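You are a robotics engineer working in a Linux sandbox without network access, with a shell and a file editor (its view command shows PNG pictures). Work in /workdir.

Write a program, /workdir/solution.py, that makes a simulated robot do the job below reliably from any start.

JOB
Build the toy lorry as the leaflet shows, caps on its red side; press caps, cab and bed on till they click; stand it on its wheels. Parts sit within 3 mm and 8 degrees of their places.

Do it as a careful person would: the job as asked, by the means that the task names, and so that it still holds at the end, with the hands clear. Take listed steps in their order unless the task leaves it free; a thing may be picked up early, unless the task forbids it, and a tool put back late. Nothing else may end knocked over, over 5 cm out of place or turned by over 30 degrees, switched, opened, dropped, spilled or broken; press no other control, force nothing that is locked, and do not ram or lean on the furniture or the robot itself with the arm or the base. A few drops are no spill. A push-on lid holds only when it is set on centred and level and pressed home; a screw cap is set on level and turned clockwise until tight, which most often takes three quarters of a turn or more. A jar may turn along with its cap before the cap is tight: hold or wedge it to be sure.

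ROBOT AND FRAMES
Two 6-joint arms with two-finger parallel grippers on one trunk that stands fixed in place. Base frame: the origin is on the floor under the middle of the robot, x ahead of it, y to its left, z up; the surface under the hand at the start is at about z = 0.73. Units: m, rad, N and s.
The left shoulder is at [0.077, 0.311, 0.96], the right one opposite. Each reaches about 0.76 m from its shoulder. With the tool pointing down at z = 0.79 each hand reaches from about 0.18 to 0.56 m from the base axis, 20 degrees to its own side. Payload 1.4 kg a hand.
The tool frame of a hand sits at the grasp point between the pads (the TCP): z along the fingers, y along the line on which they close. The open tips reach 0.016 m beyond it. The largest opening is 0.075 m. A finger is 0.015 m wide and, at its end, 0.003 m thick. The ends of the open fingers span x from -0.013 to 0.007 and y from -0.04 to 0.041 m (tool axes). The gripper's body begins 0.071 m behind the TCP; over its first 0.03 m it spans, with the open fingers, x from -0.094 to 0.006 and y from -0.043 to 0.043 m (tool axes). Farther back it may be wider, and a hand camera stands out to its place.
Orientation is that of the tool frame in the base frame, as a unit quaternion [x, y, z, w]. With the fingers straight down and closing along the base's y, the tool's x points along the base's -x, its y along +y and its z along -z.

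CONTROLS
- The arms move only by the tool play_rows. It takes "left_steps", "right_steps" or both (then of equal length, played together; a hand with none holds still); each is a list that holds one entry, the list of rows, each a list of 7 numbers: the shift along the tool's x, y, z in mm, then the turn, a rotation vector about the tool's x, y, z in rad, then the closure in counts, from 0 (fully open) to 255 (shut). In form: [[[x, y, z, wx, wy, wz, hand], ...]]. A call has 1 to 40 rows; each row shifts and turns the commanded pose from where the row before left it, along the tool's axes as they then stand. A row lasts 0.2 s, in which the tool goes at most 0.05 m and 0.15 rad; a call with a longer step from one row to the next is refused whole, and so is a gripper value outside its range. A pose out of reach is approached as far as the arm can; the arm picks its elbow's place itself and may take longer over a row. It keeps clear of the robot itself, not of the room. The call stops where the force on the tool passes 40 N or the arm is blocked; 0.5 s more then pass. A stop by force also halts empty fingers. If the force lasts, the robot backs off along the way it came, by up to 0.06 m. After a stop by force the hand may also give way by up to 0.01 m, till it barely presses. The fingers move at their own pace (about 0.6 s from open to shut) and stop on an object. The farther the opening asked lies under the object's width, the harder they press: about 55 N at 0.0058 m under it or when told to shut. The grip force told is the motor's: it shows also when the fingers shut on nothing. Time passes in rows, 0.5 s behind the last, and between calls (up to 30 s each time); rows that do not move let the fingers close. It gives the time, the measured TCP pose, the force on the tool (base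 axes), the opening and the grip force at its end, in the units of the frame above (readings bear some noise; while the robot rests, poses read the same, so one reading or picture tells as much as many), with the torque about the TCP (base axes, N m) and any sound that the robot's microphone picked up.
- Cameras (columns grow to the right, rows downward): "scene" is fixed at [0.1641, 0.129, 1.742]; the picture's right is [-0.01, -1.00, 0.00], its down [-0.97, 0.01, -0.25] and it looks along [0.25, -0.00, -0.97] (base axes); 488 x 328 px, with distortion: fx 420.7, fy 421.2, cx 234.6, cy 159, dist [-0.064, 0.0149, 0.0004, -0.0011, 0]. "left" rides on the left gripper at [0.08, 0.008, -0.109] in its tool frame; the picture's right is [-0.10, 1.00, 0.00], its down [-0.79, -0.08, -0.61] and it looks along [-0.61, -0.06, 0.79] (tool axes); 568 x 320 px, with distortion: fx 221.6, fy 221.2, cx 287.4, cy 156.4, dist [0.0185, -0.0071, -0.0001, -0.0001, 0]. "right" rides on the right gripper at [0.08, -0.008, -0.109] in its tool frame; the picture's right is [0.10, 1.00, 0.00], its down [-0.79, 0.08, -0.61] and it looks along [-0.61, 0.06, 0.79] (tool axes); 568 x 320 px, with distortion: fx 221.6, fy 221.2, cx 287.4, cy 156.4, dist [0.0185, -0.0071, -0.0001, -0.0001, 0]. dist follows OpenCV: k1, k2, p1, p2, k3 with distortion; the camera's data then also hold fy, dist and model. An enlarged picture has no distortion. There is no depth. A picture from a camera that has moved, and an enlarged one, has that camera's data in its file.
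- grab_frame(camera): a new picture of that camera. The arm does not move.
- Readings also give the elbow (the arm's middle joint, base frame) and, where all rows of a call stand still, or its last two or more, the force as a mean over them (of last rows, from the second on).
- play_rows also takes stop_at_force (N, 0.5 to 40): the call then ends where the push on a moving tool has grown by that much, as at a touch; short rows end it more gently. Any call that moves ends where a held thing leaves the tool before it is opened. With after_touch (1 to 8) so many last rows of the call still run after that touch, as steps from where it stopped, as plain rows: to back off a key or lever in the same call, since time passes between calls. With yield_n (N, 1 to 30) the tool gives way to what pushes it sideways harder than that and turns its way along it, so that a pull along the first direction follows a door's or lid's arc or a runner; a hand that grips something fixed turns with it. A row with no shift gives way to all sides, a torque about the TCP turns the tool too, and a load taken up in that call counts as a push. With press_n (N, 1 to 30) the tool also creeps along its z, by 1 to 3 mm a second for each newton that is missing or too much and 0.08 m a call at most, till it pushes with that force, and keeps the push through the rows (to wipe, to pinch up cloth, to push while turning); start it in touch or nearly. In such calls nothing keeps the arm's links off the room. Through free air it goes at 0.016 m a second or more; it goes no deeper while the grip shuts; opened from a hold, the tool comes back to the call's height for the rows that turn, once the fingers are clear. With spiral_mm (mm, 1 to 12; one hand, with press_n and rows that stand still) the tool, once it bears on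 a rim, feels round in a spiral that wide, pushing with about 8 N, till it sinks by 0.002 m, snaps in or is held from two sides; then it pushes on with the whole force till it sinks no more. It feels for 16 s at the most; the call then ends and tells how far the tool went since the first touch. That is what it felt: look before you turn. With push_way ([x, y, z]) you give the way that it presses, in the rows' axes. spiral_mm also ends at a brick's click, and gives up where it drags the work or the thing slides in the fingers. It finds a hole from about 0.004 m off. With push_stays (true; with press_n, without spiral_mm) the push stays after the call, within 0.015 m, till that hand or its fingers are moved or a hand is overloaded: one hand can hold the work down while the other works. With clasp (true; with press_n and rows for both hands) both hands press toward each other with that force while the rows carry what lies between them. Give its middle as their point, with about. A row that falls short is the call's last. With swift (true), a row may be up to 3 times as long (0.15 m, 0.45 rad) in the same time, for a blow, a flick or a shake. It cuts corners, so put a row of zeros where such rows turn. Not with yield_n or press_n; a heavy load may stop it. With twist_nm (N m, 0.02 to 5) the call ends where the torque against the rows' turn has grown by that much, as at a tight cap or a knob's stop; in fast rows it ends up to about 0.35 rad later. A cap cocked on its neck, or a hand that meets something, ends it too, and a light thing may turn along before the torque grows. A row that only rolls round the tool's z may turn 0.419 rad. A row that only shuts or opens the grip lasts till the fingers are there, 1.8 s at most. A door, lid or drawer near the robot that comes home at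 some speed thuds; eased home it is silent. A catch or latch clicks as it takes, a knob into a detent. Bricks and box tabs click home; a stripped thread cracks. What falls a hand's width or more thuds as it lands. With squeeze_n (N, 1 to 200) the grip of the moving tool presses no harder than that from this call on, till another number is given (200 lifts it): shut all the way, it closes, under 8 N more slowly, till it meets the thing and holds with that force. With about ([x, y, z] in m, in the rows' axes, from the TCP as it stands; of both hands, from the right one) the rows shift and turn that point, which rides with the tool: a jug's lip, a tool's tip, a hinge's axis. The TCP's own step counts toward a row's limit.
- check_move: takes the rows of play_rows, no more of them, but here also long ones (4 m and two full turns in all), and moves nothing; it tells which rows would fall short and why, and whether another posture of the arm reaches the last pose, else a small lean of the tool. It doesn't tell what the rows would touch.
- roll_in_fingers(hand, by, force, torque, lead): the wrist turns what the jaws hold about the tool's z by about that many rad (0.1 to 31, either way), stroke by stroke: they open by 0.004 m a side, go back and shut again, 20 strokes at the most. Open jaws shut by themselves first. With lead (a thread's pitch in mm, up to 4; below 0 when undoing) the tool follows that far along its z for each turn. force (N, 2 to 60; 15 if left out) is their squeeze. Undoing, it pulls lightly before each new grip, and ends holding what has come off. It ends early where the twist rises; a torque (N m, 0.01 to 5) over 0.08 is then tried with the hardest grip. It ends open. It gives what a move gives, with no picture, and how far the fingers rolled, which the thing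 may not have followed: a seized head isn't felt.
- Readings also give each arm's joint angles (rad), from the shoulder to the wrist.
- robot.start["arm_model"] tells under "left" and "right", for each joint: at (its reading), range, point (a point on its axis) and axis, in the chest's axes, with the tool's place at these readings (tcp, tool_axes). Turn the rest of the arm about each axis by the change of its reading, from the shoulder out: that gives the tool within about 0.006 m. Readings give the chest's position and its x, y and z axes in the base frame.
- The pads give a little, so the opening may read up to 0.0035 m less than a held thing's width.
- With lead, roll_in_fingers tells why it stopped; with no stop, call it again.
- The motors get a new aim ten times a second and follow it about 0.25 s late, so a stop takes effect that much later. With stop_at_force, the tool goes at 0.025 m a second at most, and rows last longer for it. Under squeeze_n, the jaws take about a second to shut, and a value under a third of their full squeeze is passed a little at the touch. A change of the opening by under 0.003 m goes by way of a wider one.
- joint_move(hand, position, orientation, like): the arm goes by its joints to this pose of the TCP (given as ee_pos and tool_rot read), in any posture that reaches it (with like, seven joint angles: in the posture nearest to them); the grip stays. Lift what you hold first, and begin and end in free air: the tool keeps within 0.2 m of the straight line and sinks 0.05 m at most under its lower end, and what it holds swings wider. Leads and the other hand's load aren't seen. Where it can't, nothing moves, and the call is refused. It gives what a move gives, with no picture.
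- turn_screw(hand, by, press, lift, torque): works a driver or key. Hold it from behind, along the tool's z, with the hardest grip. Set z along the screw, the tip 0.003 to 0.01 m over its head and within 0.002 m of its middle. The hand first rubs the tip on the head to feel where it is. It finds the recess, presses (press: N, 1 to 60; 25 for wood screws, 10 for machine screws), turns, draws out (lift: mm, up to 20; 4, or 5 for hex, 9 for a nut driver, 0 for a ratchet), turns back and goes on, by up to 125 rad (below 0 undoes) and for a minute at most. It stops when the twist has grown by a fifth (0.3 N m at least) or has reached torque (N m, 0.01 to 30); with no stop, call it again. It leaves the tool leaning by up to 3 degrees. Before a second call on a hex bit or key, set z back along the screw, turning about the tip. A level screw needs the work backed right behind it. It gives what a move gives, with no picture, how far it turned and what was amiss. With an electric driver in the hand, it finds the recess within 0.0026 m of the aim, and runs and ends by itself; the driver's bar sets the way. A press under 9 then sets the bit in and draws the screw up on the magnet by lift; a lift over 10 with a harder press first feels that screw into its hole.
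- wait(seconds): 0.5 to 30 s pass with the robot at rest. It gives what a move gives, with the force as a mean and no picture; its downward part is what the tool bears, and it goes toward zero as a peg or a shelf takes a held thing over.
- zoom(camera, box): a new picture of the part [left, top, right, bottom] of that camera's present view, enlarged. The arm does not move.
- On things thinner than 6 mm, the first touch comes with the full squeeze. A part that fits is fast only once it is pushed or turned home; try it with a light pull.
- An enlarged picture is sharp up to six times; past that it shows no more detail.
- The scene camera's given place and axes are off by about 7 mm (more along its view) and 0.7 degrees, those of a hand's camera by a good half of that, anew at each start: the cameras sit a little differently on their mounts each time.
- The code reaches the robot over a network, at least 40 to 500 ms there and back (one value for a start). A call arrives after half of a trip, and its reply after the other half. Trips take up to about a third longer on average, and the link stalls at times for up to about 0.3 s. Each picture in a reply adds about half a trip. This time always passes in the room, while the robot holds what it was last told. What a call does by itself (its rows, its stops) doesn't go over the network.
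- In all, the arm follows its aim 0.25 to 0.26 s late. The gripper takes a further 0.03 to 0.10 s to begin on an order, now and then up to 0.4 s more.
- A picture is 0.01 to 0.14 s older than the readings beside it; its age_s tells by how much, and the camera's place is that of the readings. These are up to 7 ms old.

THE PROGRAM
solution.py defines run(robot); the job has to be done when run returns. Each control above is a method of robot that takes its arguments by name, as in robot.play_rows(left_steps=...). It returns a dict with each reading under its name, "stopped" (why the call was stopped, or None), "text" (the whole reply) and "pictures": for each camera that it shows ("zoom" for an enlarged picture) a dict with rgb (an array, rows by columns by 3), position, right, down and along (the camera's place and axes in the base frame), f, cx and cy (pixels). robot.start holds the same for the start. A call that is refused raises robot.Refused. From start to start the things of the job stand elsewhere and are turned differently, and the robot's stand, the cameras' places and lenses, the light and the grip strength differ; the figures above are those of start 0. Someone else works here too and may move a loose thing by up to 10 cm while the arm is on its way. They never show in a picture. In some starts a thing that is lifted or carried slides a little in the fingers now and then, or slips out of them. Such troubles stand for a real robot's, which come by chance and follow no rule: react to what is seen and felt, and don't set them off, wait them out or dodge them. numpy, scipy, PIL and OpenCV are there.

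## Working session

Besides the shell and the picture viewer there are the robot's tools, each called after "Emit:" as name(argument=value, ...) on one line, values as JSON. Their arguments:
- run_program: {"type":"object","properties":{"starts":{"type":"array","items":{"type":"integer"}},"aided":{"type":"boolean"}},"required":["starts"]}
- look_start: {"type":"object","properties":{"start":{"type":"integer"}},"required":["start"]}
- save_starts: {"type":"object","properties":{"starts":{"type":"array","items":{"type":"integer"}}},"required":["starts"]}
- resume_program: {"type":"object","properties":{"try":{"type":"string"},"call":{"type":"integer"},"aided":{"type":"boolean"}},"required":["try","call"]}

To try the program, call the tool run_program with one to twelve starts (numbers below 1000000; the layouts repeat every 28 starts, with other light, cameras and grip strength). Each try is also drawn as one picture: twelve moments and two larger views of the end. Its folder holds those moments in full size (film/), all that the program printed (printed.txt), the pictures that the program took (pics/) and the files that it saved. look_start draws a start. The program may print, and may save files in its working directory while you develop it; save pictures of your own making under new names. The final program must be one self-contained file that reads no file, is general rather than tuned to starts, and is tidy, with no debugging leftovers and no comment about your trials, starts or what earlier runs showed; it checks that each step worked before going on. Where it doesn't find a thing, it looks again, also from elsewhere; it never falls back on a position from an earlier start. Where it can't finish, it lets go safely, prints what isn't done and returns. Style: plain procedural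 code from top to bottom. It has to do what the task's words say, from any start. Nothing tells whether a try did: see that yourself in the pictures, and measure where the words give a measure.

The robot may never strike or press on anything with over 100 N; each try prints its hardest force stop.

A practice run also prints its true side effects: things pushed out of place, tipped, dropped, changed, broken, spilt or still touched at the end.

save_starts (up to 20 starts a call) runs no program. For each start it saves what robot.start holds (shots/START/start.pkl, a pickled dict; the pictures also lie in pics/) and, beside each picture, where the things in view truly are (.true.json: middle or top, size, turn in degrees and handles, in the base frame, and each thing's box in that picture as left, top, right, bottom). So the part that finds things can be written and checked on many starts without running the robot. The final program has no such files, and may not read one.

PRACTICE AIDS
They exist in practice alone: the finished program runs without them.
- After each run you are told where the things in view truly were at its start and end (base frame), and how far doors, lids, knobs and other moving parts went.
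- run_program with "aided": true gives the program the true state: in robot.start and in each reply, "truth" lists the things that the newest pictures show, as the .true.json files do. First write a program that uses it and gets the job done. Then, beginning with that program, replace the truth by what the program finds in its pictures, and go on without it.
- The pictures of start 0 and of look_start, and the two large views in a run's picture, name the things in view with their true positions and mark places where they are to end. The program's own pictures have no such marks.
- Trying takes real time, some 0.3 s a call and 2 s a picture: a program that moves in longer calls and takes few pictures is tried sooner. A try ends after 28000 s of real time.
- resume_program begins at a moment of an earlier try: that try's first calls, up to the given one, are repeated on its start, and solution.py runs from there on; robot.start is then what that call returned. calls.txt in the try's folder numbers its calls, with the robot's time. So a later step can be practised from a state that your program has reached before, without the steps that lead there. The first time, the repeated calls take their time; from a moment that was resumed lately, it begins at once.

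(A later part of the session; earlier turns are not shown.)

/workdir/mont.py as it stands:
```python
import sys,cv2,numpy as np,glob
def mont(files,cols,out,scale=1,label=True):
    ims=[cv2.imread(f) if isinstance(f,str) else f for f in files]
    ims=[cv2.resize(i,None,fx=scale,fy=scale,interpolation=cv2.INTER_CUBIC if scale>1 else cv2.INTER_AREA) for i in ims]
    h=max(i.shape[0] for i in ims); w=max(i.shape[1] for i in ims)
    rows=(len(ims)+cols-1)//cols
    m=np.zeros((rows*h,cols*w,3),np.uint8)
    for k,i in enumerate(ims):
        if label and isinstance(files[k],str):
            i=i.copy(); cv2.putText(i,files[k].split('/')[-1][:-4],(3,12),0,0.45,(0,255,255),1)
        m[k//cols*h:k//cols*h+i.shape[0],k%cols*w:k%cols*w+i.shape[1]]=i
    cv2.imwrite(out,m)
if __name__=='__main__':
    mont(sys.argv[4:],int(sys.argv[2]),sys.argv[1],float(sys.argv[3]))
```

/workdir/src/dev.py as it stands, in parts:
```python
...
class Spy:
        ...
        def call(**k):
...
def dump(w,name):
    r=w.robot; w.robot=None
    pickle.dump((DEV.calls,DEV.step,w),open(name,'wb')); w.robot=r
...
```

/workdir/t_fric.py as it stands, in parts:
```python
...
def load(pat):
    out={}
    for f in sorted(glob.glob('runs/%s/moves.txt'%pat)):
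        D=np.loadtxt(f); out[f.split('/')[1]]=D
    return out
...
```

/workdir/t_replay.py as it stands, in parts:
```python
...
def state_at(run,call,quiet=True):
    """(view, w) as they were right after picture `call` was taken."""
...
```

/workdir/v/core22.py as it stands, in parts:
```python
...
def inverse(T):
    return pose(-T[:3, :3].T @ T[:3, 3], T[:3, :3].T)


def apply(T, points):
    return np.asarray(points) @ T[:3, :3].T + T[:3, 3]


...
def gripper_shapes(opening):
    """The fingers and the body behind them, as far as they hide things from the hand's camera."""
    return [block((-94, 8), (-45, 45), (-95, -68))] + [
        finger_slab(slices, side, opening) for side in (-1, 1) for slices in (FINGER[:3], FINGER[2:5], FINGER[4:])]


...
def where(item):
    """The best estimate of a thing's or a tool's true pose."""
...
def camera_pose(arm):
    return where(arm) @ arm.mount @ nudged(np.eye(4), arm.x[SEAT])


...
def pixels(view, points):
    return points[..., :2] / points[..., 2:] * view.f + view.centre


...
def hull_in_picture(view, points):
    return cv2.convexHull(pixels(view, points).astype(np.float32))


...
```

```bash
cd /workdir && python3 mont.py v/m.png 3 0.8 runs/022_start1/o03{33,35,37,42,55,75}.jpg runs/022_start7/o018{0,1,2,3}.jpg runs/022_start13/o016{4,5}.jpg 2>&1 | tail -2; ls runs/022_start7 | grep -E '^o01[78]'; ls runs/022_start13 | grep -E '^o016'; awk '$1>=170 && $1<=200' runs/022_start7/log.txt | cut -c1-220;  awk '$1>=150 && $1<=170' runs/022_start13/log.txt | cut -c1-220
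```

```text
cv2.error: OpenCV(4.12.0) /io/opencv/modules/imgproc/src/resize.cpp:4208: error: (-215:Assertion failed) !ssize.empty() in function 'resize'

o0170.jpg
o0177.jpg
o0180.jpg
o0181.jpg
o0183.jpg
o0189.jpg
o0160.jpg
o0164.jpg
o0165.jpg
 170   243  in h103 miss [ 0.1 -0.9 -0.4]  err[-0.1 -0.1  0.4] tilt0/0 | bed+0.99/0.8 cha+0.91/0.5 whe+0.87/1.5 whe-0.62/0.5 jig+1.00/0.7 axl+0.80/0.4 axl+0.74/0.6 spa+1.00/0.1 spa+0.80/0.2
 170   243  settled 0 [ 0.1 -0.9 -1.4]
 171   246  height 87.5 of 98.0 side [ 0.5 -1.7] F [1.5 0.  0.1]
 172   247  height 80.2 of 98.0 side [-0.3  1. ] F [-0.4  0.1 -0.1]
 174   250  push 0 F [-1.4  0.8  1.3] at [-1.   0.8 26.7]
 177   255  look_for spacer True [ 0.  -0.  14.1] whe-0.62/1.2 axl+0.86/0.7 spa+0.95/0.8
 177   255 STEP 6 fit_chassis 0.028 cpu 47
 177   255 MOVE cost 20.2 ('chassis', 'jig') cpu 1
 177   255 PICK chassis left [424.8  33.8 730.1] up [-0. -0.  1.] dir 217.0 gripcost 0.0 w44
 180   260  at lean 20 q [-35.  39.  92.  28.   5.   2.] | whe+0.96/0.8 cab+0.65/0.2 bed+1.00/0.5 cha-0.00/0.0 whe+0.97/0.8 whe+0.67/1.1 jig+1.00/0.7 axl+0.91/0.8 axl+1.00/0.2 cap+1.00/0.6 spa+0.76/0.6 spa+1.00/0.4
 181   260  check False tool z 82 | whe+1.00/0.2 cab+0.77/0.7 cha-0.00/0.0 whe+0.98/0.6
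 183   264  check False tool z 45 | whe+0.97/0.5 cab+0.80/0.9 cha-0.00/0.0 whe+1.00/0.8 cap+1.00/0.3 spa+1.00/0.5
 183   264 SETBACK the chassis does not show under the fingers
 184   266  push 0 F [-0.5  0.7 -0.1] at 
 189   274 NOTICED chassis [423.9  85.8   0. ] [-0.  0.  1.] 1 (1.0, 0.29, 0.89)
 190   274 SEARCHED chassis 1 calls 4 whe24(317,-12) cab26(401,-84) bed40(610,-48) whe11(234,264) jig31(517,116) lea0(587,247 up[-0.  1.  0.]) cap25(679,25) cap16(502,-162) spa9(478,277) spa6(250,197) cha3(423,85)
 190   274 MOVE cost 21.8 ('chassis', 'jig') cpu 0
 190   274 PICK chassis left [423.4  85.2 730.1] up [-0.  0.  1.] dir 15.0 gripcost 0.0 w44
 193   281  at lean 20 q [-29.  33. 101.  25.   8.   9.] | whe+1.00/0.4 cab+0.60/0.3 bed+1.00/0.8 whe+1.00/0.5 whe+0.76/0.9 jig+1.00/0.7 axl+0.91/1.3 spa+0.76/0.1 cha+1.00/1.5
 194   281  check True tool z 80 | whe+0.96/0.5 cab+0.91/0.5 whe+0.94/0.3 whe-0.58/0.7 jig+1.00/0.5 spa+0.78/0.5 spa+1.00/0.7 cha+1.00/1.4
 196   284  check True tool z 47 | whe+1.00/0.3 cab+0.94/0.4 whe+0.68/0.6 jig+1.00/0.7 spa+1.00/0.6 cha+1.00/0.5
 198   286  check True tool z 26 | whe+1.00/0.6 cab+0.94/0.4 whe+0.91/0.4 jig+0.98/0.5 spa+1.00/0.4 cha+1.00/0.6
 199   288  settled 1 [0.8 0.3 1. ]
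 200   288  check True tool z 20 | whe+1.00/0.8 cab+0.93/0.2 whe+1.00/0.3 jig+0.98/0.6 spa+1.00/0.6 cha+0.99/1.1
 200   288  settled 0 [ 0.4 -0.3  0.9]
 153   185  in h103 miss [-0.3 -0.4  0. ]  err[-0.8 -0.6 -0. ] tilt0/0 | whe+0.78/0.7 cha+0.96/0.5 axl+0.86/0.2 spa+1.00/0.1
 153   185  settled 0 [-0.3 -0.4 -1. ]
 154   186  height 88.5 of 98.0 side [ 0.9 -0.8] F [-0.8 -0.2  1.1]
 155   187  height 80.5 of 98.0 side [ 0.4 -0.1] F [0.7 0.3 0.8]
 157   190  push 0 F [ 1.9  0.6 -0.4] at [ 0.6  1.4 26.4]
 160   194  look_for spacer True [-0.2 -0.1 14. ] whe+0.75/0.5 axl+0.76/0.2 spa+1.00/0.9
 160   194 STEP 6 fit_chassis 0.028 cpu 47
 160   194 MOVE cost 21.5 ('chassis', 'jig') cpu 0
 160   194 PICK chassis left [486.2 144.3 730. ] up [-0.  0.  1.] dir 105.0 gripcost 0.0 w44
 164   203 NUDGED chassis [-0.8  8.5  0.7  0.1  0.  -0. ] 0.90/6.8 -> 1.00/1.5
 164   203  at lean 0 q [-14.  53.  67.  59.   4. -61.] | whe+0.96/1.2 cha+1.00/1.5 spa+1.00/1.1
 165   203 SETBACK the chassis is not where it was
 166   205  push 0 F [-1.3  0.5 -0.7] at 
```

```bash
cd /workdir && python3 mont.py v/m.png 3 0.8 runs/022_start1/o03{33,35,37,42,55,75}.jpg runs/022_start7/o018{0,1,3}.jpg runs/022_start13/o016{0,4,5}.jpg 2>&1 | tail -2
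```

```text
(no output)
```

View /workdir/v/m.png

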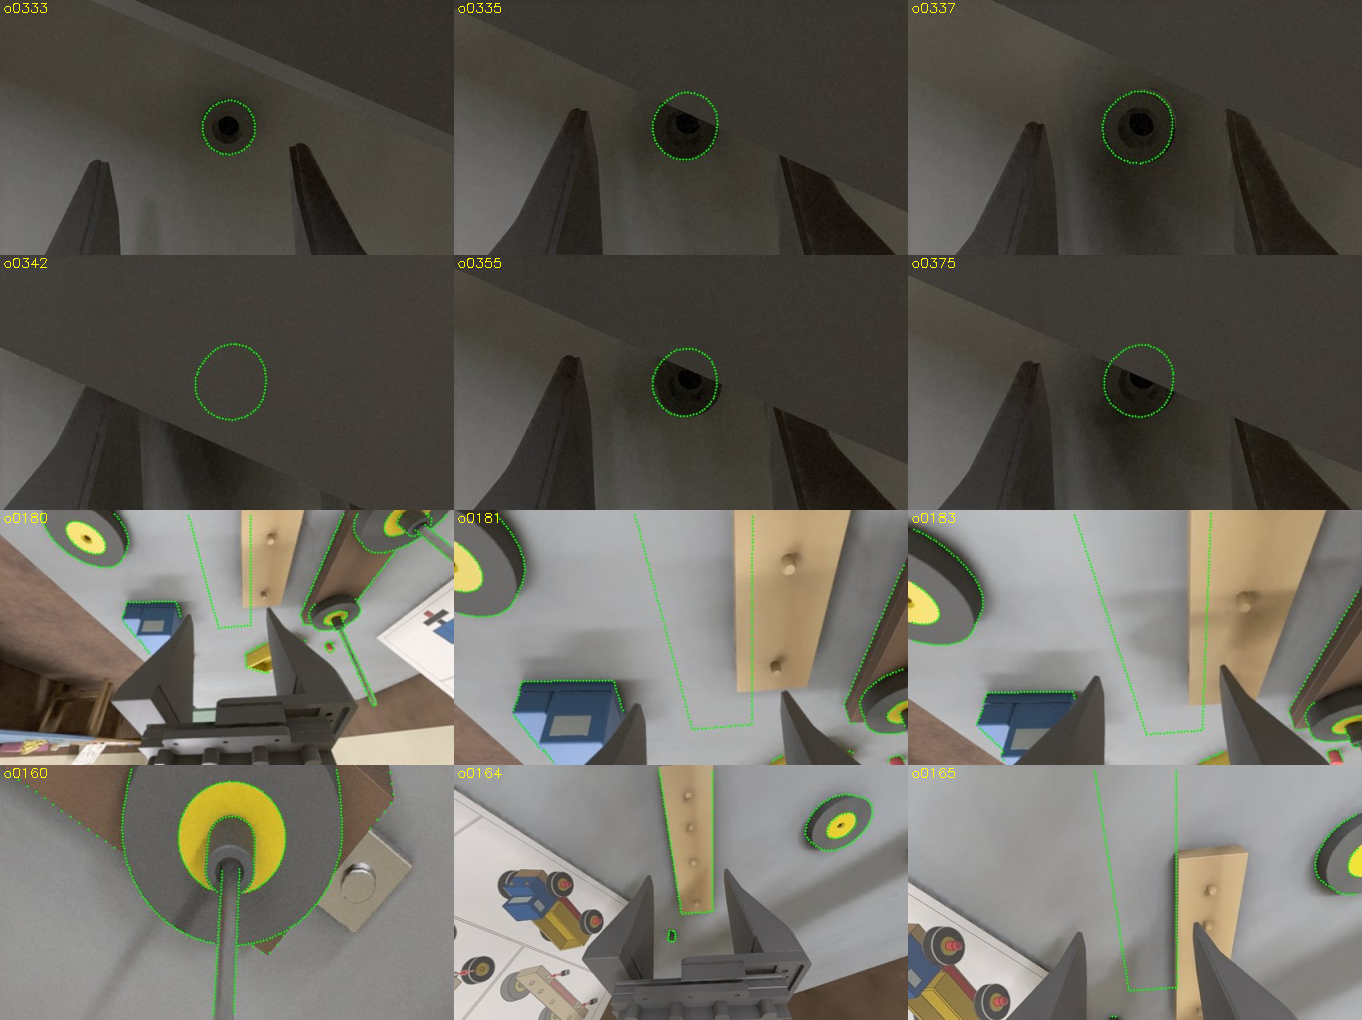

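```bash
cd /workdir && grep -n -E "STEP|SETBACK|SLID" runs/022_start6/log.txt | sed -n 1,40p | cut -c1-160; awk '$1>=215 && $1<=262' runs/022_start6/log.txt | cut -c1-200
```

```text
1:   3     3 STEP 0 g cpu 0
5:  63    85 STEP 1 bring_near cpu 19
15:  79   117 SLID spacer [ 2.1 -0.9 -3.3  1.  -0.1 -0.2] 0.88/3.3 -> 0.81/2.2
22:  90   132 STEP 2 fit_on_axle wheel 0 0.0 cpu 38
46: 135   187 STEP 3 fit_on_axle wheel 1 0.0 cpu 46
66: 169   229 STEP 4 fit_on_axle spacer 0 0.014 cpu 52
91: 213   277 STEP 5 fit_on_axle spacer 1 0.014 cpu 57
111: 244   317 STEP 6 fit_chassis 0.028 cpu 66
123: 260   342 SLID chassis [ 3.2  0.   1.1 -0.1  0.4  0. ] 0.81/3.9 -> 0.86/0.9
150: 305   385 SETBACK the chassis does not go on
195: 383   476 SETBACK the chassis does not go on
221: 428   539 STEP 7 fit_on_axle spacer 0 0.07200000000000001 cpu 93
241: 462   584 STEP 8 fit_on_axle spacer 1 0.07200000000000001 cpu 98
261: 493   622 STEP 9 fit_on_axle wheel 0 0.08600000000000001 cpu 104
282: 525   660 STEP 10 fit_on_axle wheel 1 0.08600000000000001 cpu 109
292: 538   676 SLID wheel [-1.7 -0.   0.9  0.3 -0.1  1.4] 0.97/3.1 -> 0.97/1.4
303: 558   698 STEP 11 fit_on_axle cap 0 0.1015 cpu 114
326: 592   740 STEP 12 fit_on_axle cap 1 0.1015 cpu 119
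360: 653   809 STEP 13 stand_lorry cpu 125
 216   286  at lean 20 q [-17.  22. 124.  14.  -1.  -2.] | whe+1.00/1.4 cha+0.67/0.3 jig+1.00/0.2 axl+0.98/0.3 cap+1.00/0.3 spa+1.00/0.4 spa+1.00/0.5 spa+1.00/0.6
 217   286  check True tool z 65 | spa+0.89/0.8
 219   289  check True tool z 35 | spa+0.93/1.1
 221   290  check True tool z 26 | spa+0.98/1.2
 223   293  settled 2 [-1.1  0.3 -0.7]
 224   293  check True tool z 20 | spa+0.94/1.3
 224   293  settled 0 [-1.  -0.1 -0.4]
 227   296  held 9.9 [ 0.7  0.1 -0.5] [ 0.1  0.4 -0. ] (1.0, 1.59, 0.41)
 227   296 PUT spacer on axle
 229   299  at lean 20 q [-29.  43.  61.  55.  -0.  -0.] | whe+0.91/0.6 jig+1.00/0.5 whe-0.60/0.3 axl+0.90/0.4 axl+0.89/0.1 spa+0.89/0.3 cap+1.00/1.2
 232   302  in h120 miss [ 0.8 -0.8  3.4]  err[-0.9  0.8  0.6] tilt1/0 | whe+0.90/0.6 jig+0.98/0.9 whe-0.64/0.6 axl+0.85/0.5 axl+0.93/0.3 spa+0.86/0.3 spa+1.00/0.1
 236   305  in h103 miss [-1.6  2.3 -2.3]  err[-0.3  1.4  0.3] tilt1/0 | whe+0.91/1.2 jig+0.99/0.8 whe-0.63/0.7 axl+0.84/0.1 axl+0.88/0.4 spa+0.91/0.2 spa+1.00/0.2
 237   307  settled 1 [-0.7  0.3 -1.6]
 238   308  height 88.5 of 98.0 side [-1.3  0.1] F [ 0.2 -0.5  0.7]
 239   309  height 81.2 of 98.0 side [-0.4 -0.3] F [-1.   1.1  0.3]
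 241   313  push 0 F [ 0.2 -1.   1.1] at [-1.1  0.8 23.5]
 244   317  look_for spacer True [ 0.  -0.  14.1] whe-0.58/0.7 axl+0.70/0.3 spa+0.93/1.0
 244   317 STEP 6 fit_chassis 0.028 cpu 66
 244   317 MOVE cost 21.4 ('chassis', 'jig') cpu 0
 244   317 PICK chassis left [393.1  75.9 730. ] up [-0.  0.  1.] dir 122.0 gripcost 0.0 w44
 247   323  at lean 10 q [-45.  42.  88.  52.  -9.  68.] | whe+0.96/1.3 bed+0.89/1.2 cha+1.00/0.9 jig+1.00/0.6 whe+0.68/1.1 axl+0.83/0.1 axl+0.88/0.8 spa+0.86/0.5 spa+1.00/0.4 spa+0.88/0.3
 248   323  check True tool z 82 | whe+0.89/0.2 cha+1.00/0.9 jig+1.00/1.1 whe+0.69/0.8 axl+0.96/1.0 spa+0.84/0.3 spa+0.92/0.4
 250   326  check True tool z 45 | whe+0.94/0.9 cha+1.00/0.9 jig+0.99/0.7 whe-0.62/1.1 spa+1.00/0.0 spa+0.93/0.5
 252   328  check True tool z 27 | whe+0.96/0.5 cha+1.00/0.9 jig+0.99/0.6 whe-0.65/1.1 spa+1.00/0.6
 254   331  settled 2 [-0.8  0.6 -0.6]
 255   331  check True tool z 20 | whe+1.00/1.7 cha+0.90/0.9 jig+0.99/0.6 whe+0.67/0.8 spa+1.00/0.3
 255   331  settled 0 [-1.2  0.2  0.1]
 258   335  held 43.4 [-0.7  0.   0.8] [ 0.  -0.1  0. ] (0.85, 0.42, 0.57)
 258   335 PUT chassis on jig
 260   342 SLID chassis [ 3.2  0.   1.1 -0.1  0.4  0. ] 0.81/3.9 -> 0.86/0.9
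 260   342  at lean 90 q [-54.  52. 105. -67. -64.  88.] | whe+0.85/0.6 cha+0.86/0.8 jig+1.00/1.9 whe+0.80/1.4 axl+0.96/0.7 axl+0.76/0.7 spa+0.86/0.1 spa+0.86/0.2
```

```bash
cd /workdir && for s in 2 3 7 1 8; do echo == $s; grep -A12 "PUT chassis on jig" runs/022_start$s/log.txt | grep -E " in h|height" | cut -c1-170; done
```

```text
== 2
 204   271  in h106 miss [-2.1 -3.1 -0.3]  err[-0.8  1.2  0.3] tilt90/0 | whe+0.65/1.2 cha+0.87/0.1 axl+0.82/1.1 axl+0.69/0.1 spa+0.70/0.3
 208   274  in h89 miss [0.6 0.1 0.5]  err[-0.6  1.   0.6] tilt90/0 | whe+0.91/1.1 cha+0.85/0.1 axl+0.77/0.9 axl+0.98/0.5 spa+0.94/0.5
 209   276  height 72.8 of 84.0 side [-1.   0.1] F [-1.8  0.9 -0.2]
 210   277  height 66.1 of 84.0 side [-0.4 -0.3] F [-1.3  1.3  0.2]
== 3
 268   354  in h106 miss [0.8 0.9 3.8]  err[0.5 1.3 1.1] tilt90/0 | whe+0.73/1.3 whe+0.81/1.0 jig+1.00/1.4 cha+0.82/0.3 axl+0.93/0.4 axl+0.94/1.1 spa+0.81/0.3 spa+0.88/0.
 272   358  in h89 miss [ 1.   0.7 -1.5]  err[0.3 0.5 0.3] tilt90/0 | whe+0.70/0.7 whe+0.81/0.5 jig+1.00/1.0 cha+0.82/0.2 axl+0.90/0.3 axl+0.94/1.0 spa+0.81/0.3 spa+0.93/
 274   360  height 71.7 of 84.0 side [-1.   1.2] F [-0.3  0.3  0.8]
 275   361  height 67.9 of 84.0 side [ 1.5 -0. ] F [-1.   0.6 -0.2]
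== 7
 208   302  in h106 miss [-0.1  0.6  1.5]  err[-0.4  1.   0.5] tilt91/0 | whe+0.94/0.8 axl+0.84/0.3 axl+0.79/1.2 cap+0.88/0.2 spa+1.00/0.3 cha+0.95/0.3
 212   306  in h89 miss [-0.1  0.3  0.8]  err[0.6 0.3 0.2] tilt91/0 | whe+0.97/0.3 whe+0.66/1.0 axl+0.75/0.4 axl+0.80/1.3 spa+0.91/0.5 spa+1.00/0.1 cha+0.86/0.3
 213   309  height 73.2 of 84.0 side [-0.6 -0. ] F [0.2 0.5 0.2]
 214   310  height 66.7 of 84.0 side [ 0.3 -0.7] F [-0.4  0.6  0.3]
== 1
 284   367  in h106 miss [-0.2  3.1  3.2]  err[-0.3  0.2 -0.3] tilt91/0 | cha+0.97/0.7 whe+0.81/0.7 axl+0.89/1.3 axl+1.00/0.7 spa+1.00/1.7 spa+0.72/0.7 spa+0.81/0.3
 288   370  in h89 miss [-0.2 -0.1 -0.7]  err[-0.3  0.4 -0.2] tilt91/0 | cha+0.89/0.3 whe+0.71/0.7 whe+0.77/0.8 axl+0.96/0.8 axl+0.92/0.3 spa+1.00/0.8 spa+0.82/0.2 spa+1.
 289   372  height 71.7 of 84.0 side [-2.3  4.1] F [-0.9 -1.6  0.5]
 290   372  height 68.1 of 84.0 side [-0.6  1.9] F [-0.5  0.4  0.6]
== 8
 249   376  in h106 miss [-1.   0.7 -2.1]  err[ 1.2 -0.5  0.1] tilt90/0 | whe+0.96/1.0 cha+0.89/0.3 axl+1.00/0.4 axl+0.86/1.5 spa+0.95/0.5
 253   379  in h89 miss [-0.2 -1.3 -1.5]  err[ 1.4 -0.5  0.5] tilt91/0 | whe+0.99/0.8 cha+0.93/0.2 axl+0.95/0.3 axl+0.86/1.1 spa+1.00/0.6
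 258   386  height 68.4 of 84.0 side [-1.7 -1.2] F [-1.8 -2.1  0.9]
 259   387  height 67.1 of 84.0 side [0.3 0.4] F [-1.3 -1.5  0.5]
```

```bash
cd /workdir && awk '$1>=261 && $1<=310' runs/022_start6/log.txt | cut -c1-150; python3 mont.py v/m.png 3 0.8 runs/022_start6/o02{55,58,60,61,63,67}.jpg; ls runs/022_start6 | grep -E '^o02[56]' | tr '\n' ' '
```

```text
 263   344  in h106 miss [-0.3 -1.8  0. ]  err[-0.2  4.9  0.8] tilt90/0 | whe+0.82/1.1 cha+0.89/0.3 whe+0.77/0.8 axl+0.93/0.3 axl+0.83/0.6 spa+0.76/0.
 267   348  in h89 miss [-0.4 -0.1 -0.4]  err[-0.1  5.1  0.3] tilt90/0 | whe+0.81/0.6 cha+0.89/0.8 jig+1.00/0.8 whe+0.79/0.6 axl+0.85/0.1 axl+0.82/0.4
 267   348  settled 0 [-0.4 -0.1 -1.4]
 268   350  height 84.2 of 84.0 side [ 1.1 -2.2] F [-0.3  1.7  3.1]
 268   350  height 84.2 of 84.0 side [ 1.1 -2.2] F [-0.3  1.7  3.1]
 272   353  in h89 miss [ 1.2  0.1 -0.4]  err[0.3 4.9 0.3] tilt90/0 | whe+0.86/1.5 cha+0.85/0.2 jig+1.00/0.9 whe+0.78/0.4 axl+0.95/0.6 axl+0.82/0.5 sp
 273   354  settled 1 [0.6 0.3 1.2]
 274   356  height 83.4 of 84.0 side [ 0.8 -2.4] F [-0.9  1.2  3.1]
 274   356  height 83.4 of 84.0 side [ 0.8 -2.4] F [-0.9  1.2  3.1]
 278   358  in h89 miss [ 0.7  0.4 -2.3]  err[-0.4  4.5  0.2] tilt90/0 | whe+0.87/1.4 cha+0.88/0.5 jig+1.00/0.9 whe+0.78/0.9 axl+0.86/0.3 axl+0.85/0.4
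 282   363  settled 4 [-1.1 -1.1 -2.1]
 283   364  height 83.4 of 84.0 side [-0.1 -1.9] F [-0.8  0.4  3.1]
 283   364  height 83.4 of 84.0 side [-0.1 -1.9] F [-0.8  0.4  3.1]
 287   367  in h89 miss [ 1.2 -1.1 -0.3]  err[-0.8  5.2  0.1] tilt90/0 | whe+0.86/1.6 cha+0.87/0.1 jig+1.00/0.8 whe+0.74/0.8 axl+0.94/0.3 axl+0.84/0.6
 287   367  settled 0 [-0.2 -0.5 -1.3]
 288   369  height 84.2 of 84.0 side [ 0.6 -0.9] F [-1.   0.5  3.1]
 288   369  height 84.2 of 84.0 side [ 0.6 -0.9] F [-1.   0.5  3.1]
 292   372  in h89 miss [ 1.3 -1.1 -2.4]  err[0.  5.  0.2] tilt90/0 | whe+0.87/1.2 cha+0.86/0.7 jig+0.99/0.7 whe+0.74/0.8 axl+0.95/0.3 axl+0.80/0.5 sp
 296   376  settled 4 [ 0.   0.4 -4.5]
 297   378  height 83.7 of 84.0 side [ 0.5 -1.8] F [-0.3  1.   3. ]
 297   378  height 83.7 of 84.0 side [ 0.5 -1.8] F [-0.3  1.   3. ]
 301   380  in h89 miss [ 1.3 -1.4  0. ]  err[ 0.2  4.2 -0.2] tilt90/0 | whe+0.85/1.1 cha+0.86/0.2 jig+1.00/0.6 whe+0.76/0.4 axl+0.89/0.4 axl+0.87/0.7
 304   384  settled 3 [0.6 0.  0.9]
 305   385  height 81.8 of 84.0 side [ 1.5 -0.7] F [-1.1  1.5  2.5]
 305   385  height 81.8 of 84.0 side [ 1.5 -0.7] F [-1.1  1.5  2.5]
 305   385 SETBACK the chassis does not go on
 306   386  push 0 F [ 0.2  0.6 -1.1] at [  0.2  -7.2 150.5]
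 307   388 PUT chassis on table
 309   396  at lean 10 q [-20.  40.  97.  53.   3. -20.] | whe+0.92/0.8 cha+1.00/0.3 jig+1.00/0.2 whe+1.00/1.2 whe+0.75/0.6 axl+0.89/0.5 cap+1.00/0.9 
o0250.jpg o0252.jpg o0255.jpg o0258.jpg o0260.jpg o0261.jpg o0263.jpg o0265.jpg o0267.jpg 
```

View /workdir/v/m.png

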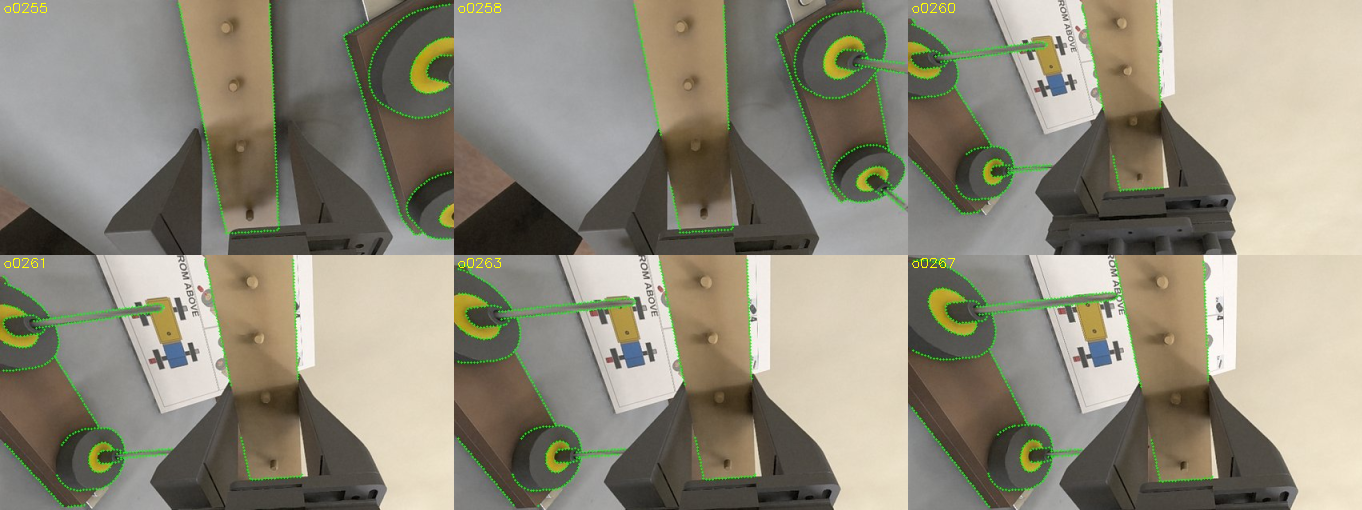

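```bash
cd /workdir && sed -i "s#src=open('/workdir/core.py').read()+'\\\\n'+open('/workdir/src/dev.py').read()#src=open(os.environ.get('CORE','/workdir/core.py')).read()+'\\\\n'+open(os.environ.get('DEVF','/workdir/src/dev.py')).read()#" t_replay.py && grep -n "src=open" t_replay.py && cat > v/grab.py <<'E'
# usage: grab.py run call [call...]  -> v/st/run_call.pkl
import sys
exec(open('/workdir/t_replay.py').read())
os.makedirs('/workdir/v/st',exist_ok=True)
for c in sys.argv[2:]:
    pickle.dump(state_at(sys.argv[1],int(c)),open('/workdir/v/st/%s_%s.pkl'%(sys.argv[1],c),'wb'))
E
cat >> t_replay.py <<'E'
def got(run,call): return pickle.load(open('/workdir/v/st/%s_%s.pkl'%(run,call),'rb'))
E
export OMP_NUM_THREADS=1; time python3 v/grab.py 022_start6 255 258 260 263 &  python3 v/grab.py 022_start1 333 335 342; wait; ls v/st
```

```text
4:src=open(os.environ.get('CORE','/workdir/core.py')).read()+'\n'+open(os.environ.get('DEVF','/workdir/src/dev.py')).read()
Setback: the spacer is not where it was.
022_start1_333.pkl
022_start1_335.pkl
022_start1_342.pkl
022_start6_255.pkl
022_start6_258.pkl
022_start6_260.pkl
022_start6_263.pkl
real	0m13.257s
user	0m13.037s
sys	0m0.090s
```

```bash
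cd /workdir && cat > v/a.py <<'E'
exec(open('/workdir/t_replay.py').read())
ims=[]
for c in (255,258,263):
    view,w=got('022_start6',c)
    im=np.clip(255*(np.clip(view.rgb[:,:,::-1],0,255)/255)**0.6,0,255).astype(np.uint8).copy(); 
    im=cv2.resize(im,None,fx=3,fy=3,interpolation=cv2.INTER_CUBIC)
    M=inverse(camera_pose(view.arm))@where(view.arm)
    for s in gripper_shapes(view.opening)[:1]:
        h=hull_in_picture(view,apply(M,s.points)); cv2.polylines(im,[np.rint((h+0.5)*3).astype(np.int32)],True,(0,0,255),1)
    t=[t for t in w.things if t.kind=='chassis'][0]
    p=pixels(view,apply(inverse(camera_pose(view.arm))@where(t),t.shapes[0].points))
    for u in p: cv2.circle(im,tuple(np.rint((u+.5)*3).astype(int)),3,(0,255,0),-1)
    for s in t.shapes[2:]:
        for u in pixels(view,apply(inverse(camera_pose(view.arm))@where(t),s.points)): cv2.circle(im,tuple(np.rint((u+.5)*3).astype(int)),1,(255,0,0),-1)
    print(inverse(where(view.arm))@where(t),im.shape)
    ims.append(im[:,550:1150])
cv2.imwrite('/workdir/v/m.png',np.hstack(ims))
E
python3 v/a.py
```

```text
[[ 1.   0.   0.2  0. ]
 [ 0.  -1.   0.  -0. ]
 [ 0.2 -0.  -1.   0. ]
 [ 0.   0.   0.   1. ]] (957, 1704, 3)
[[ 1.  -0.   0.2 -0. ]
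 [-0.  -1.   0.  -0. ]
 [ 0.2 -0.  -1.   0. ]
 [ 0.   0.   0.   1. ]] (957, 1704, 3)
[[ 1.  -0.   0.2  0. ]
 [ 0.  -1.  -0.   0. ]
 [ 0.2  0.  -1.   0. ]
 [ 0.   0.   0.   1. ]] (957, 1704, 3)
```

View /workdir/v/m.png

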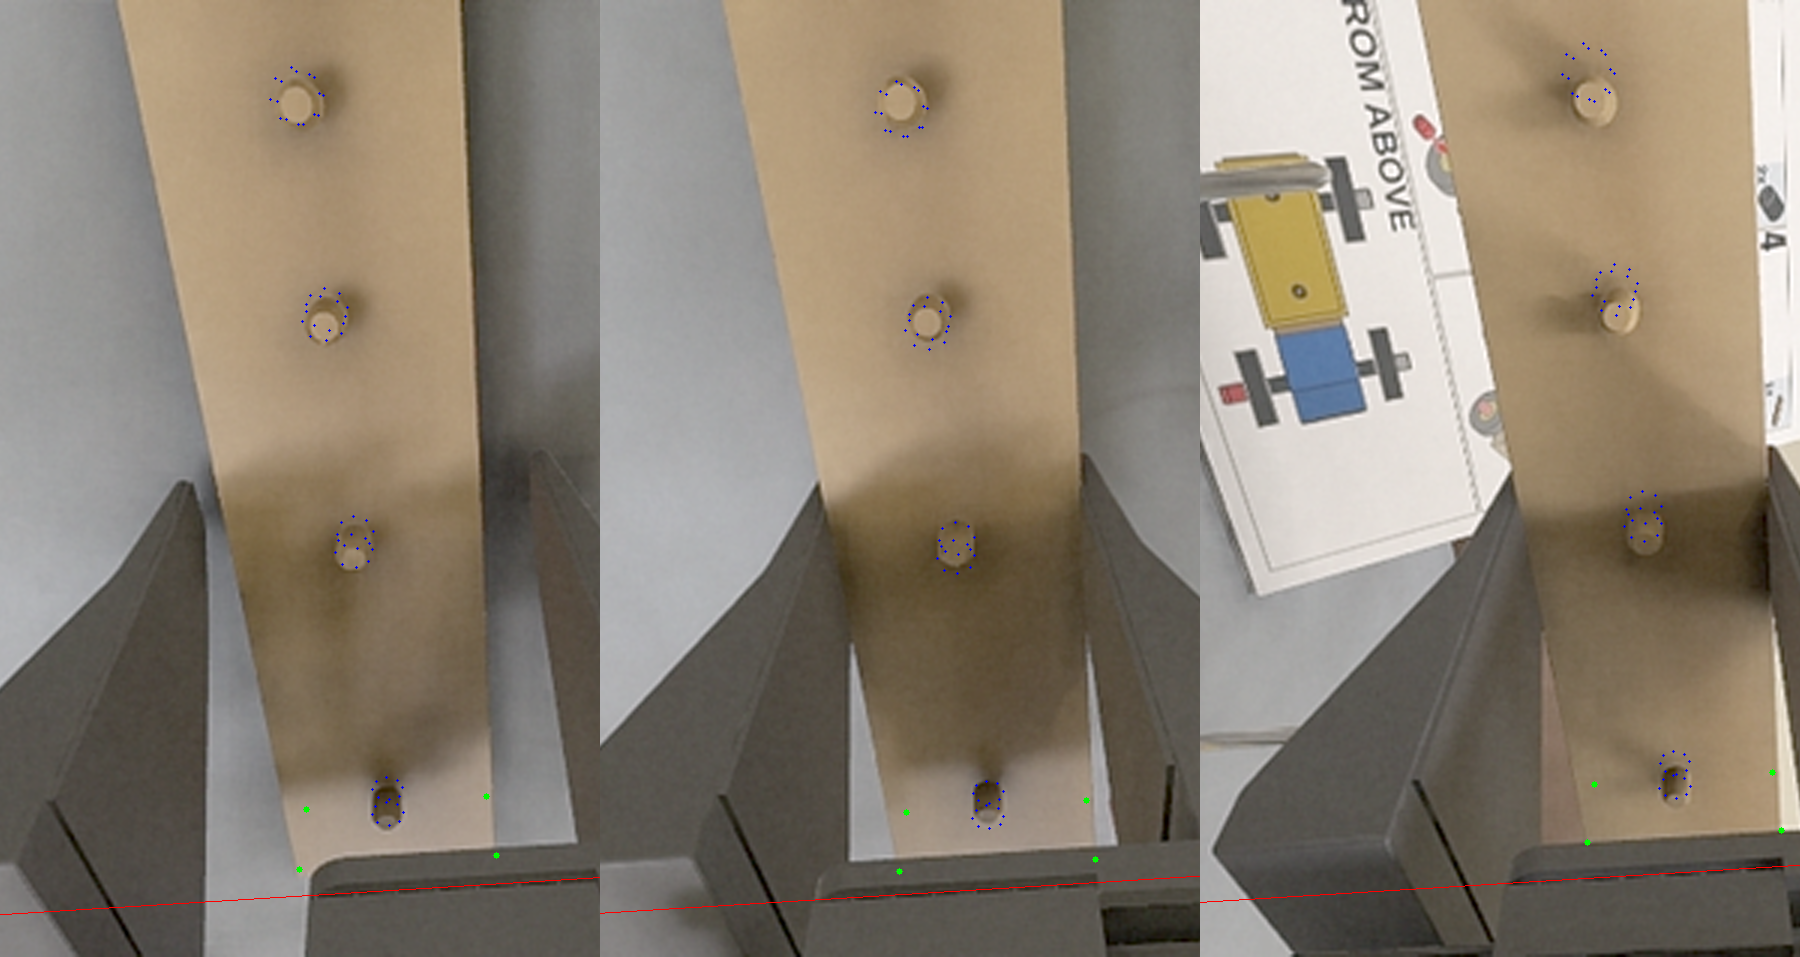

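```bash
cd /workdir && awk '$1>=40 && $1<=100' runs/022_start8/log.txt | cut -c1-230 | head -40; ls runs/022_start8 | grep -E '^o00[5-9]' | tr '\n' ' '; python3 - <<'E'
import json,glob
for s in range(14):
    f=sorted(glob.glob('/workdir/shots/%d/pics/*scene*.true.json'%s))[0]
    t=json.load(open(f)); t=t if isinstance(t,list) else t['things']
    import numpy as np
    r=[(min(np.hypot(x['centre'][0]-0.06,abs(x['centre'][1])-0.3),9),x['name'],x['centre'][:2]) for x in t if 'centre' in x and x['name'] not in('leaflet',)]
    r.sort(reverse=True); print(s,[(round(a,3),b,c) for a,b,c in r[:3]])
E
```

```text
  42    65  at lean 51 q [-13.  86.  14.  32.  18.   5.] | whe+1.00/1.0 jig+1.00/1.1 axl+0.92/0.4 axl+0.92/0.5
  43    65  check True tool z 79 | whe+0.97/1.6
  45    69  check True tool z 21 | whe+0.94/1.3
  47    70  check True tool z 23 | whe+0.94/0.9
  51    76  settled 4 [1.9 1.4 2.8]
  52    76  check True tool z 22 | whe+0.96/0.8
  52    76  settled 0 [0.8 0.8 1.4]
  53    78 SETBACK the fingers missed the wheel
  54    79  push 0 F [-1.5  0.2  0.4] at 
  56    82 MOVE cost 41.6 ('wheel', 'table') cpu 3
  56    82 PICK wheel left [728.2  86.1 730. ] up [0. 0. 1.] dir 0 gripcost 14.0 w52
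  59    88  at lean 54 q [-13.  74.  43.  13.  19.   4.] | whe+0.95/3.3 jig+0.98/2.4 axl+0.92/1.2 axl+0.90/0.6
  60    88  check True tool z 58 | whe+0.95/2.3
  60    88 SETBACK the hand has no room to go in
  61    91  push 0 F [ 2.  -0.3 -0.3] at 
  63    94 MOVE cost inf  cpu 8
  63    94 STEP 2 fit_on_axle wheel 0 0.0 cpu 33
  63    94 MOVE cost 6.3 ('wheel', 'axle') cpu 2
  63    94 PICK wheel right [473.4  95.1 730. ] up [-0. -0.  1.] dir 0 gripcost 0.0 w52
  67   120  at lean 45 q [45. 49. 89. -3.  0. -5.] | whe+1.00/0.6 whe+1.00/2.5 jig+1.00/1.0 whe+1.00/1.1 whe+1.00/0.8 axl+0.89/0.1 cap+1.00/2.0 spa+1.00/0.3 spa+1.00/0.2 spa+1.00/0.5 spa+0.75/0.4
  68   120  check True tool z 61 | whe+0.96/1.6
  70   123  check True tool z 33 | whe+0.96/1.7 spa+1.00/0.6 spa+1.00/0.4
  72   124  check True tool z 23 | whe+0.97/0.9 whe+1.00/0.4 spa+1.00/0.7 spa+1.00/0.5
  73   126  settled 1 [1.4 0.1 0.6]
  74   126  check True tool z 18 | whe+0.95/0.9 whe+1.00/0.5 spa+1.00/0.8 spa+1.00/0.3
  74   126  settled 0 [-0.1 -0.4  0.6]
  77   130  held 50.4 [ 1.4  0.  -0.7] [-0.1  0.2  0. ] (0.93, 1.9, 0.91)
  77   130 PUT wheel on axle
  79   134  at lean 45 q [23. 61. 36. 38. -3. -9.] | whe+1.00/0.9 whe+0.86/0.2 whe+1.00/0.4 axl+0.94/0.7 axl+0.85/0.4
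  82   137  in h134 miss [0.7 2.9 5.6]  err[0.3 0.2 0.3] tilt1/0 | whe+1.00/0.7 whe+0.93/0.4 axl+0.92/0.3 axl+0.79/0.7
  86   140  in h117 miss [ 0.3 -1.8  1.4]  err[ 0.8 -0.1  0.6] tilt0/0 | whe+1.00/1.8 whe+0.93/0.5 axl+0.96/0.3 axl+0.87/0.5
  90   146  settled 4 [1.2 1.1 2.6]
  91   147  height 96.3 of 112.0 side [-1.3  1.3] F [-2.7 -0.9  0.4]
  92   148  height 95.2 of 112.0 side [-0.5 -1.3] F [1.5 0.2 0.2]
  94   152  push 0 F [0.4 0.7 0.2] at [-0.7  0.4  1.2]
o0052.jpg o0059.jpg o0060.jpg o0067.jpg o0068.jpg o0070.jpg o0072.jpg o0074.jpg o0077.jpg o0079.jpg o0080.jpg o0082.jpg o0084.jpg o0086.jpg o0097.jpg 0 [(np.float64(0.543), 'lorry chassis', [0.557, -0.081]), (np.float64(0.53), 'steel axle', [0.5, 0.005]), (np.float64(0.49), 'short spacer', [0.548, 0.253])]
1 [(np.float64(0.461), 'steel axle', [0.45, 0.055]), (np.float64(0.458), 'toy wheel', [0.487, 0.466]), (np.float64(0.42), 'lorry cab', [0.465, -0.188])]
2 [(np.float64(0.557), 'steel axle', [0.55, -0.035]), (np.float64(0.537), 'load bed', [0.596, -0.271]), (np.float64(0.526), 'short spacer', [0.501, 0.013])]
3 [(np.float64(0.613), 'toy wheel', [0.613, 0.036]), (np.float64(0.605), 'toy wheel', [0.657, 0.396]), (np.float64(0.552), 'steel axle', [0.55, -0.045])]
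4 [(np.float64(0.567), 'steel axle', [0.55, 0.015]), (np.float64(0.554), 'short spacer', [0.6, 0.176]), (np.float64(0.531), 'steel axle', [0.55, -0.095])]
5 [(np.float64(0.59), 'short spacer', [0.575, 0.012]), (np.float64(0.524), 'steel axle', [0.5, 0.015]), (np.float64(0.485), 'steel axle', [0.5, -0.095])]
6 [(np.float64(0.509), 'steel axle', [0.5, -0.045]), (np.float64(0.499), 'steel axle', [0.5, 0.065]), (np.float64(0.471), 'toy wheel', [0.53, 0.278])]
7 [(np.float64(0.684), 'red cap', [0.685, 0.023]), (np.float64(0.611), 'load bed', [0.617, -0.05]), (np.float64(0.551), 'steel axle', [0.562, 0.074])]
8 [(np.float64(0.7), 'toy wheel', [0.726, 0.086]), (np.float64(0.643), 'steel axle', [0.65, -0.045]), (np.float64(0.635), 'steel axle', [0.65, 0.065])]
9 [(np.float64(0.601), 'short spacer', [0.596, 0.029]), (np.float64(0.537), 'toy wheel', [0.59, 0.214]), (np.float64(0.531), 'load bed', [0.562, -0.126])]
10 [(np.float64(0.598), 'toy wheel', [0.615, 0.076]), (np.float64(0.576), 'toy wheel', [0.624, -0.182]), (np.float64(0.557), 'steel axle', [0.55, -0.035])]
11 [(np.float64(0.717), 'load bed', [0.775, -0.241]), (np.float64(0.645), 'steel axle', [0.633, 0.004]), (np.float64(0.638), 'red cap', [0.697, -0.33])]
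12 [(np.float64(0.524), 'steel axle', [0.5, 0.015]), (np.float64(0.501), 'short spacer', [0.541, 0.159]), (np.float64(0.496), 'lorry cab', [0.556, -0.304])]
13 [(np.float64(0.567), 'short spacer', [0.623, 0.23]), (np.float64(0.472), 'steel axle', [0.45, -0.035]), (np.float64(0.46), 'lorry chassis', [0.492, 0.143])]
```

```bash
cd /workdir && python3 mont.py v/m.png 3 0.8 runs/022_start8/o00{42,47,52,59,60}.jpg shots/8/pics/000_scene.png; ls shots/8/pics; grep -A12 "^53 play" runs/022_start8/texts.txt | cut -c1-200
```

```text
000_left.json
000_left.png
000_left.true.json
000_right.json
000_right.png
000_right.true.json
000_scene.json
000_scene.png
000_scene.true.json
53 play_rows {} t: 77.8
left_ee_pos: [0.7051, 0.096, 0.7481]
left_tool_rot: [0.205, 0.883, -0.179, 0.382]
left_contact_force: [-2.4, 0.6, 0.5]
left_mean force: [-1.93, 0.33, 0.61]
left_moment: [0.01, -0.05, -0.01]
left_width: 0.0
left_grip_force: 45.8
left_joint angles: [0.232, 1.531, 0.0, 0.408, 0.379, 1.244, -0.079]
left_elbow: [0.3361, 0.235, 0.971]
right_ee_pos: [0.2754, -0.4856, 1.02]
right_tool_rot: [0.3, 0.942, -0.071, 0.13]
right_contact_force: [1.0, -0.3, 0.1]
```

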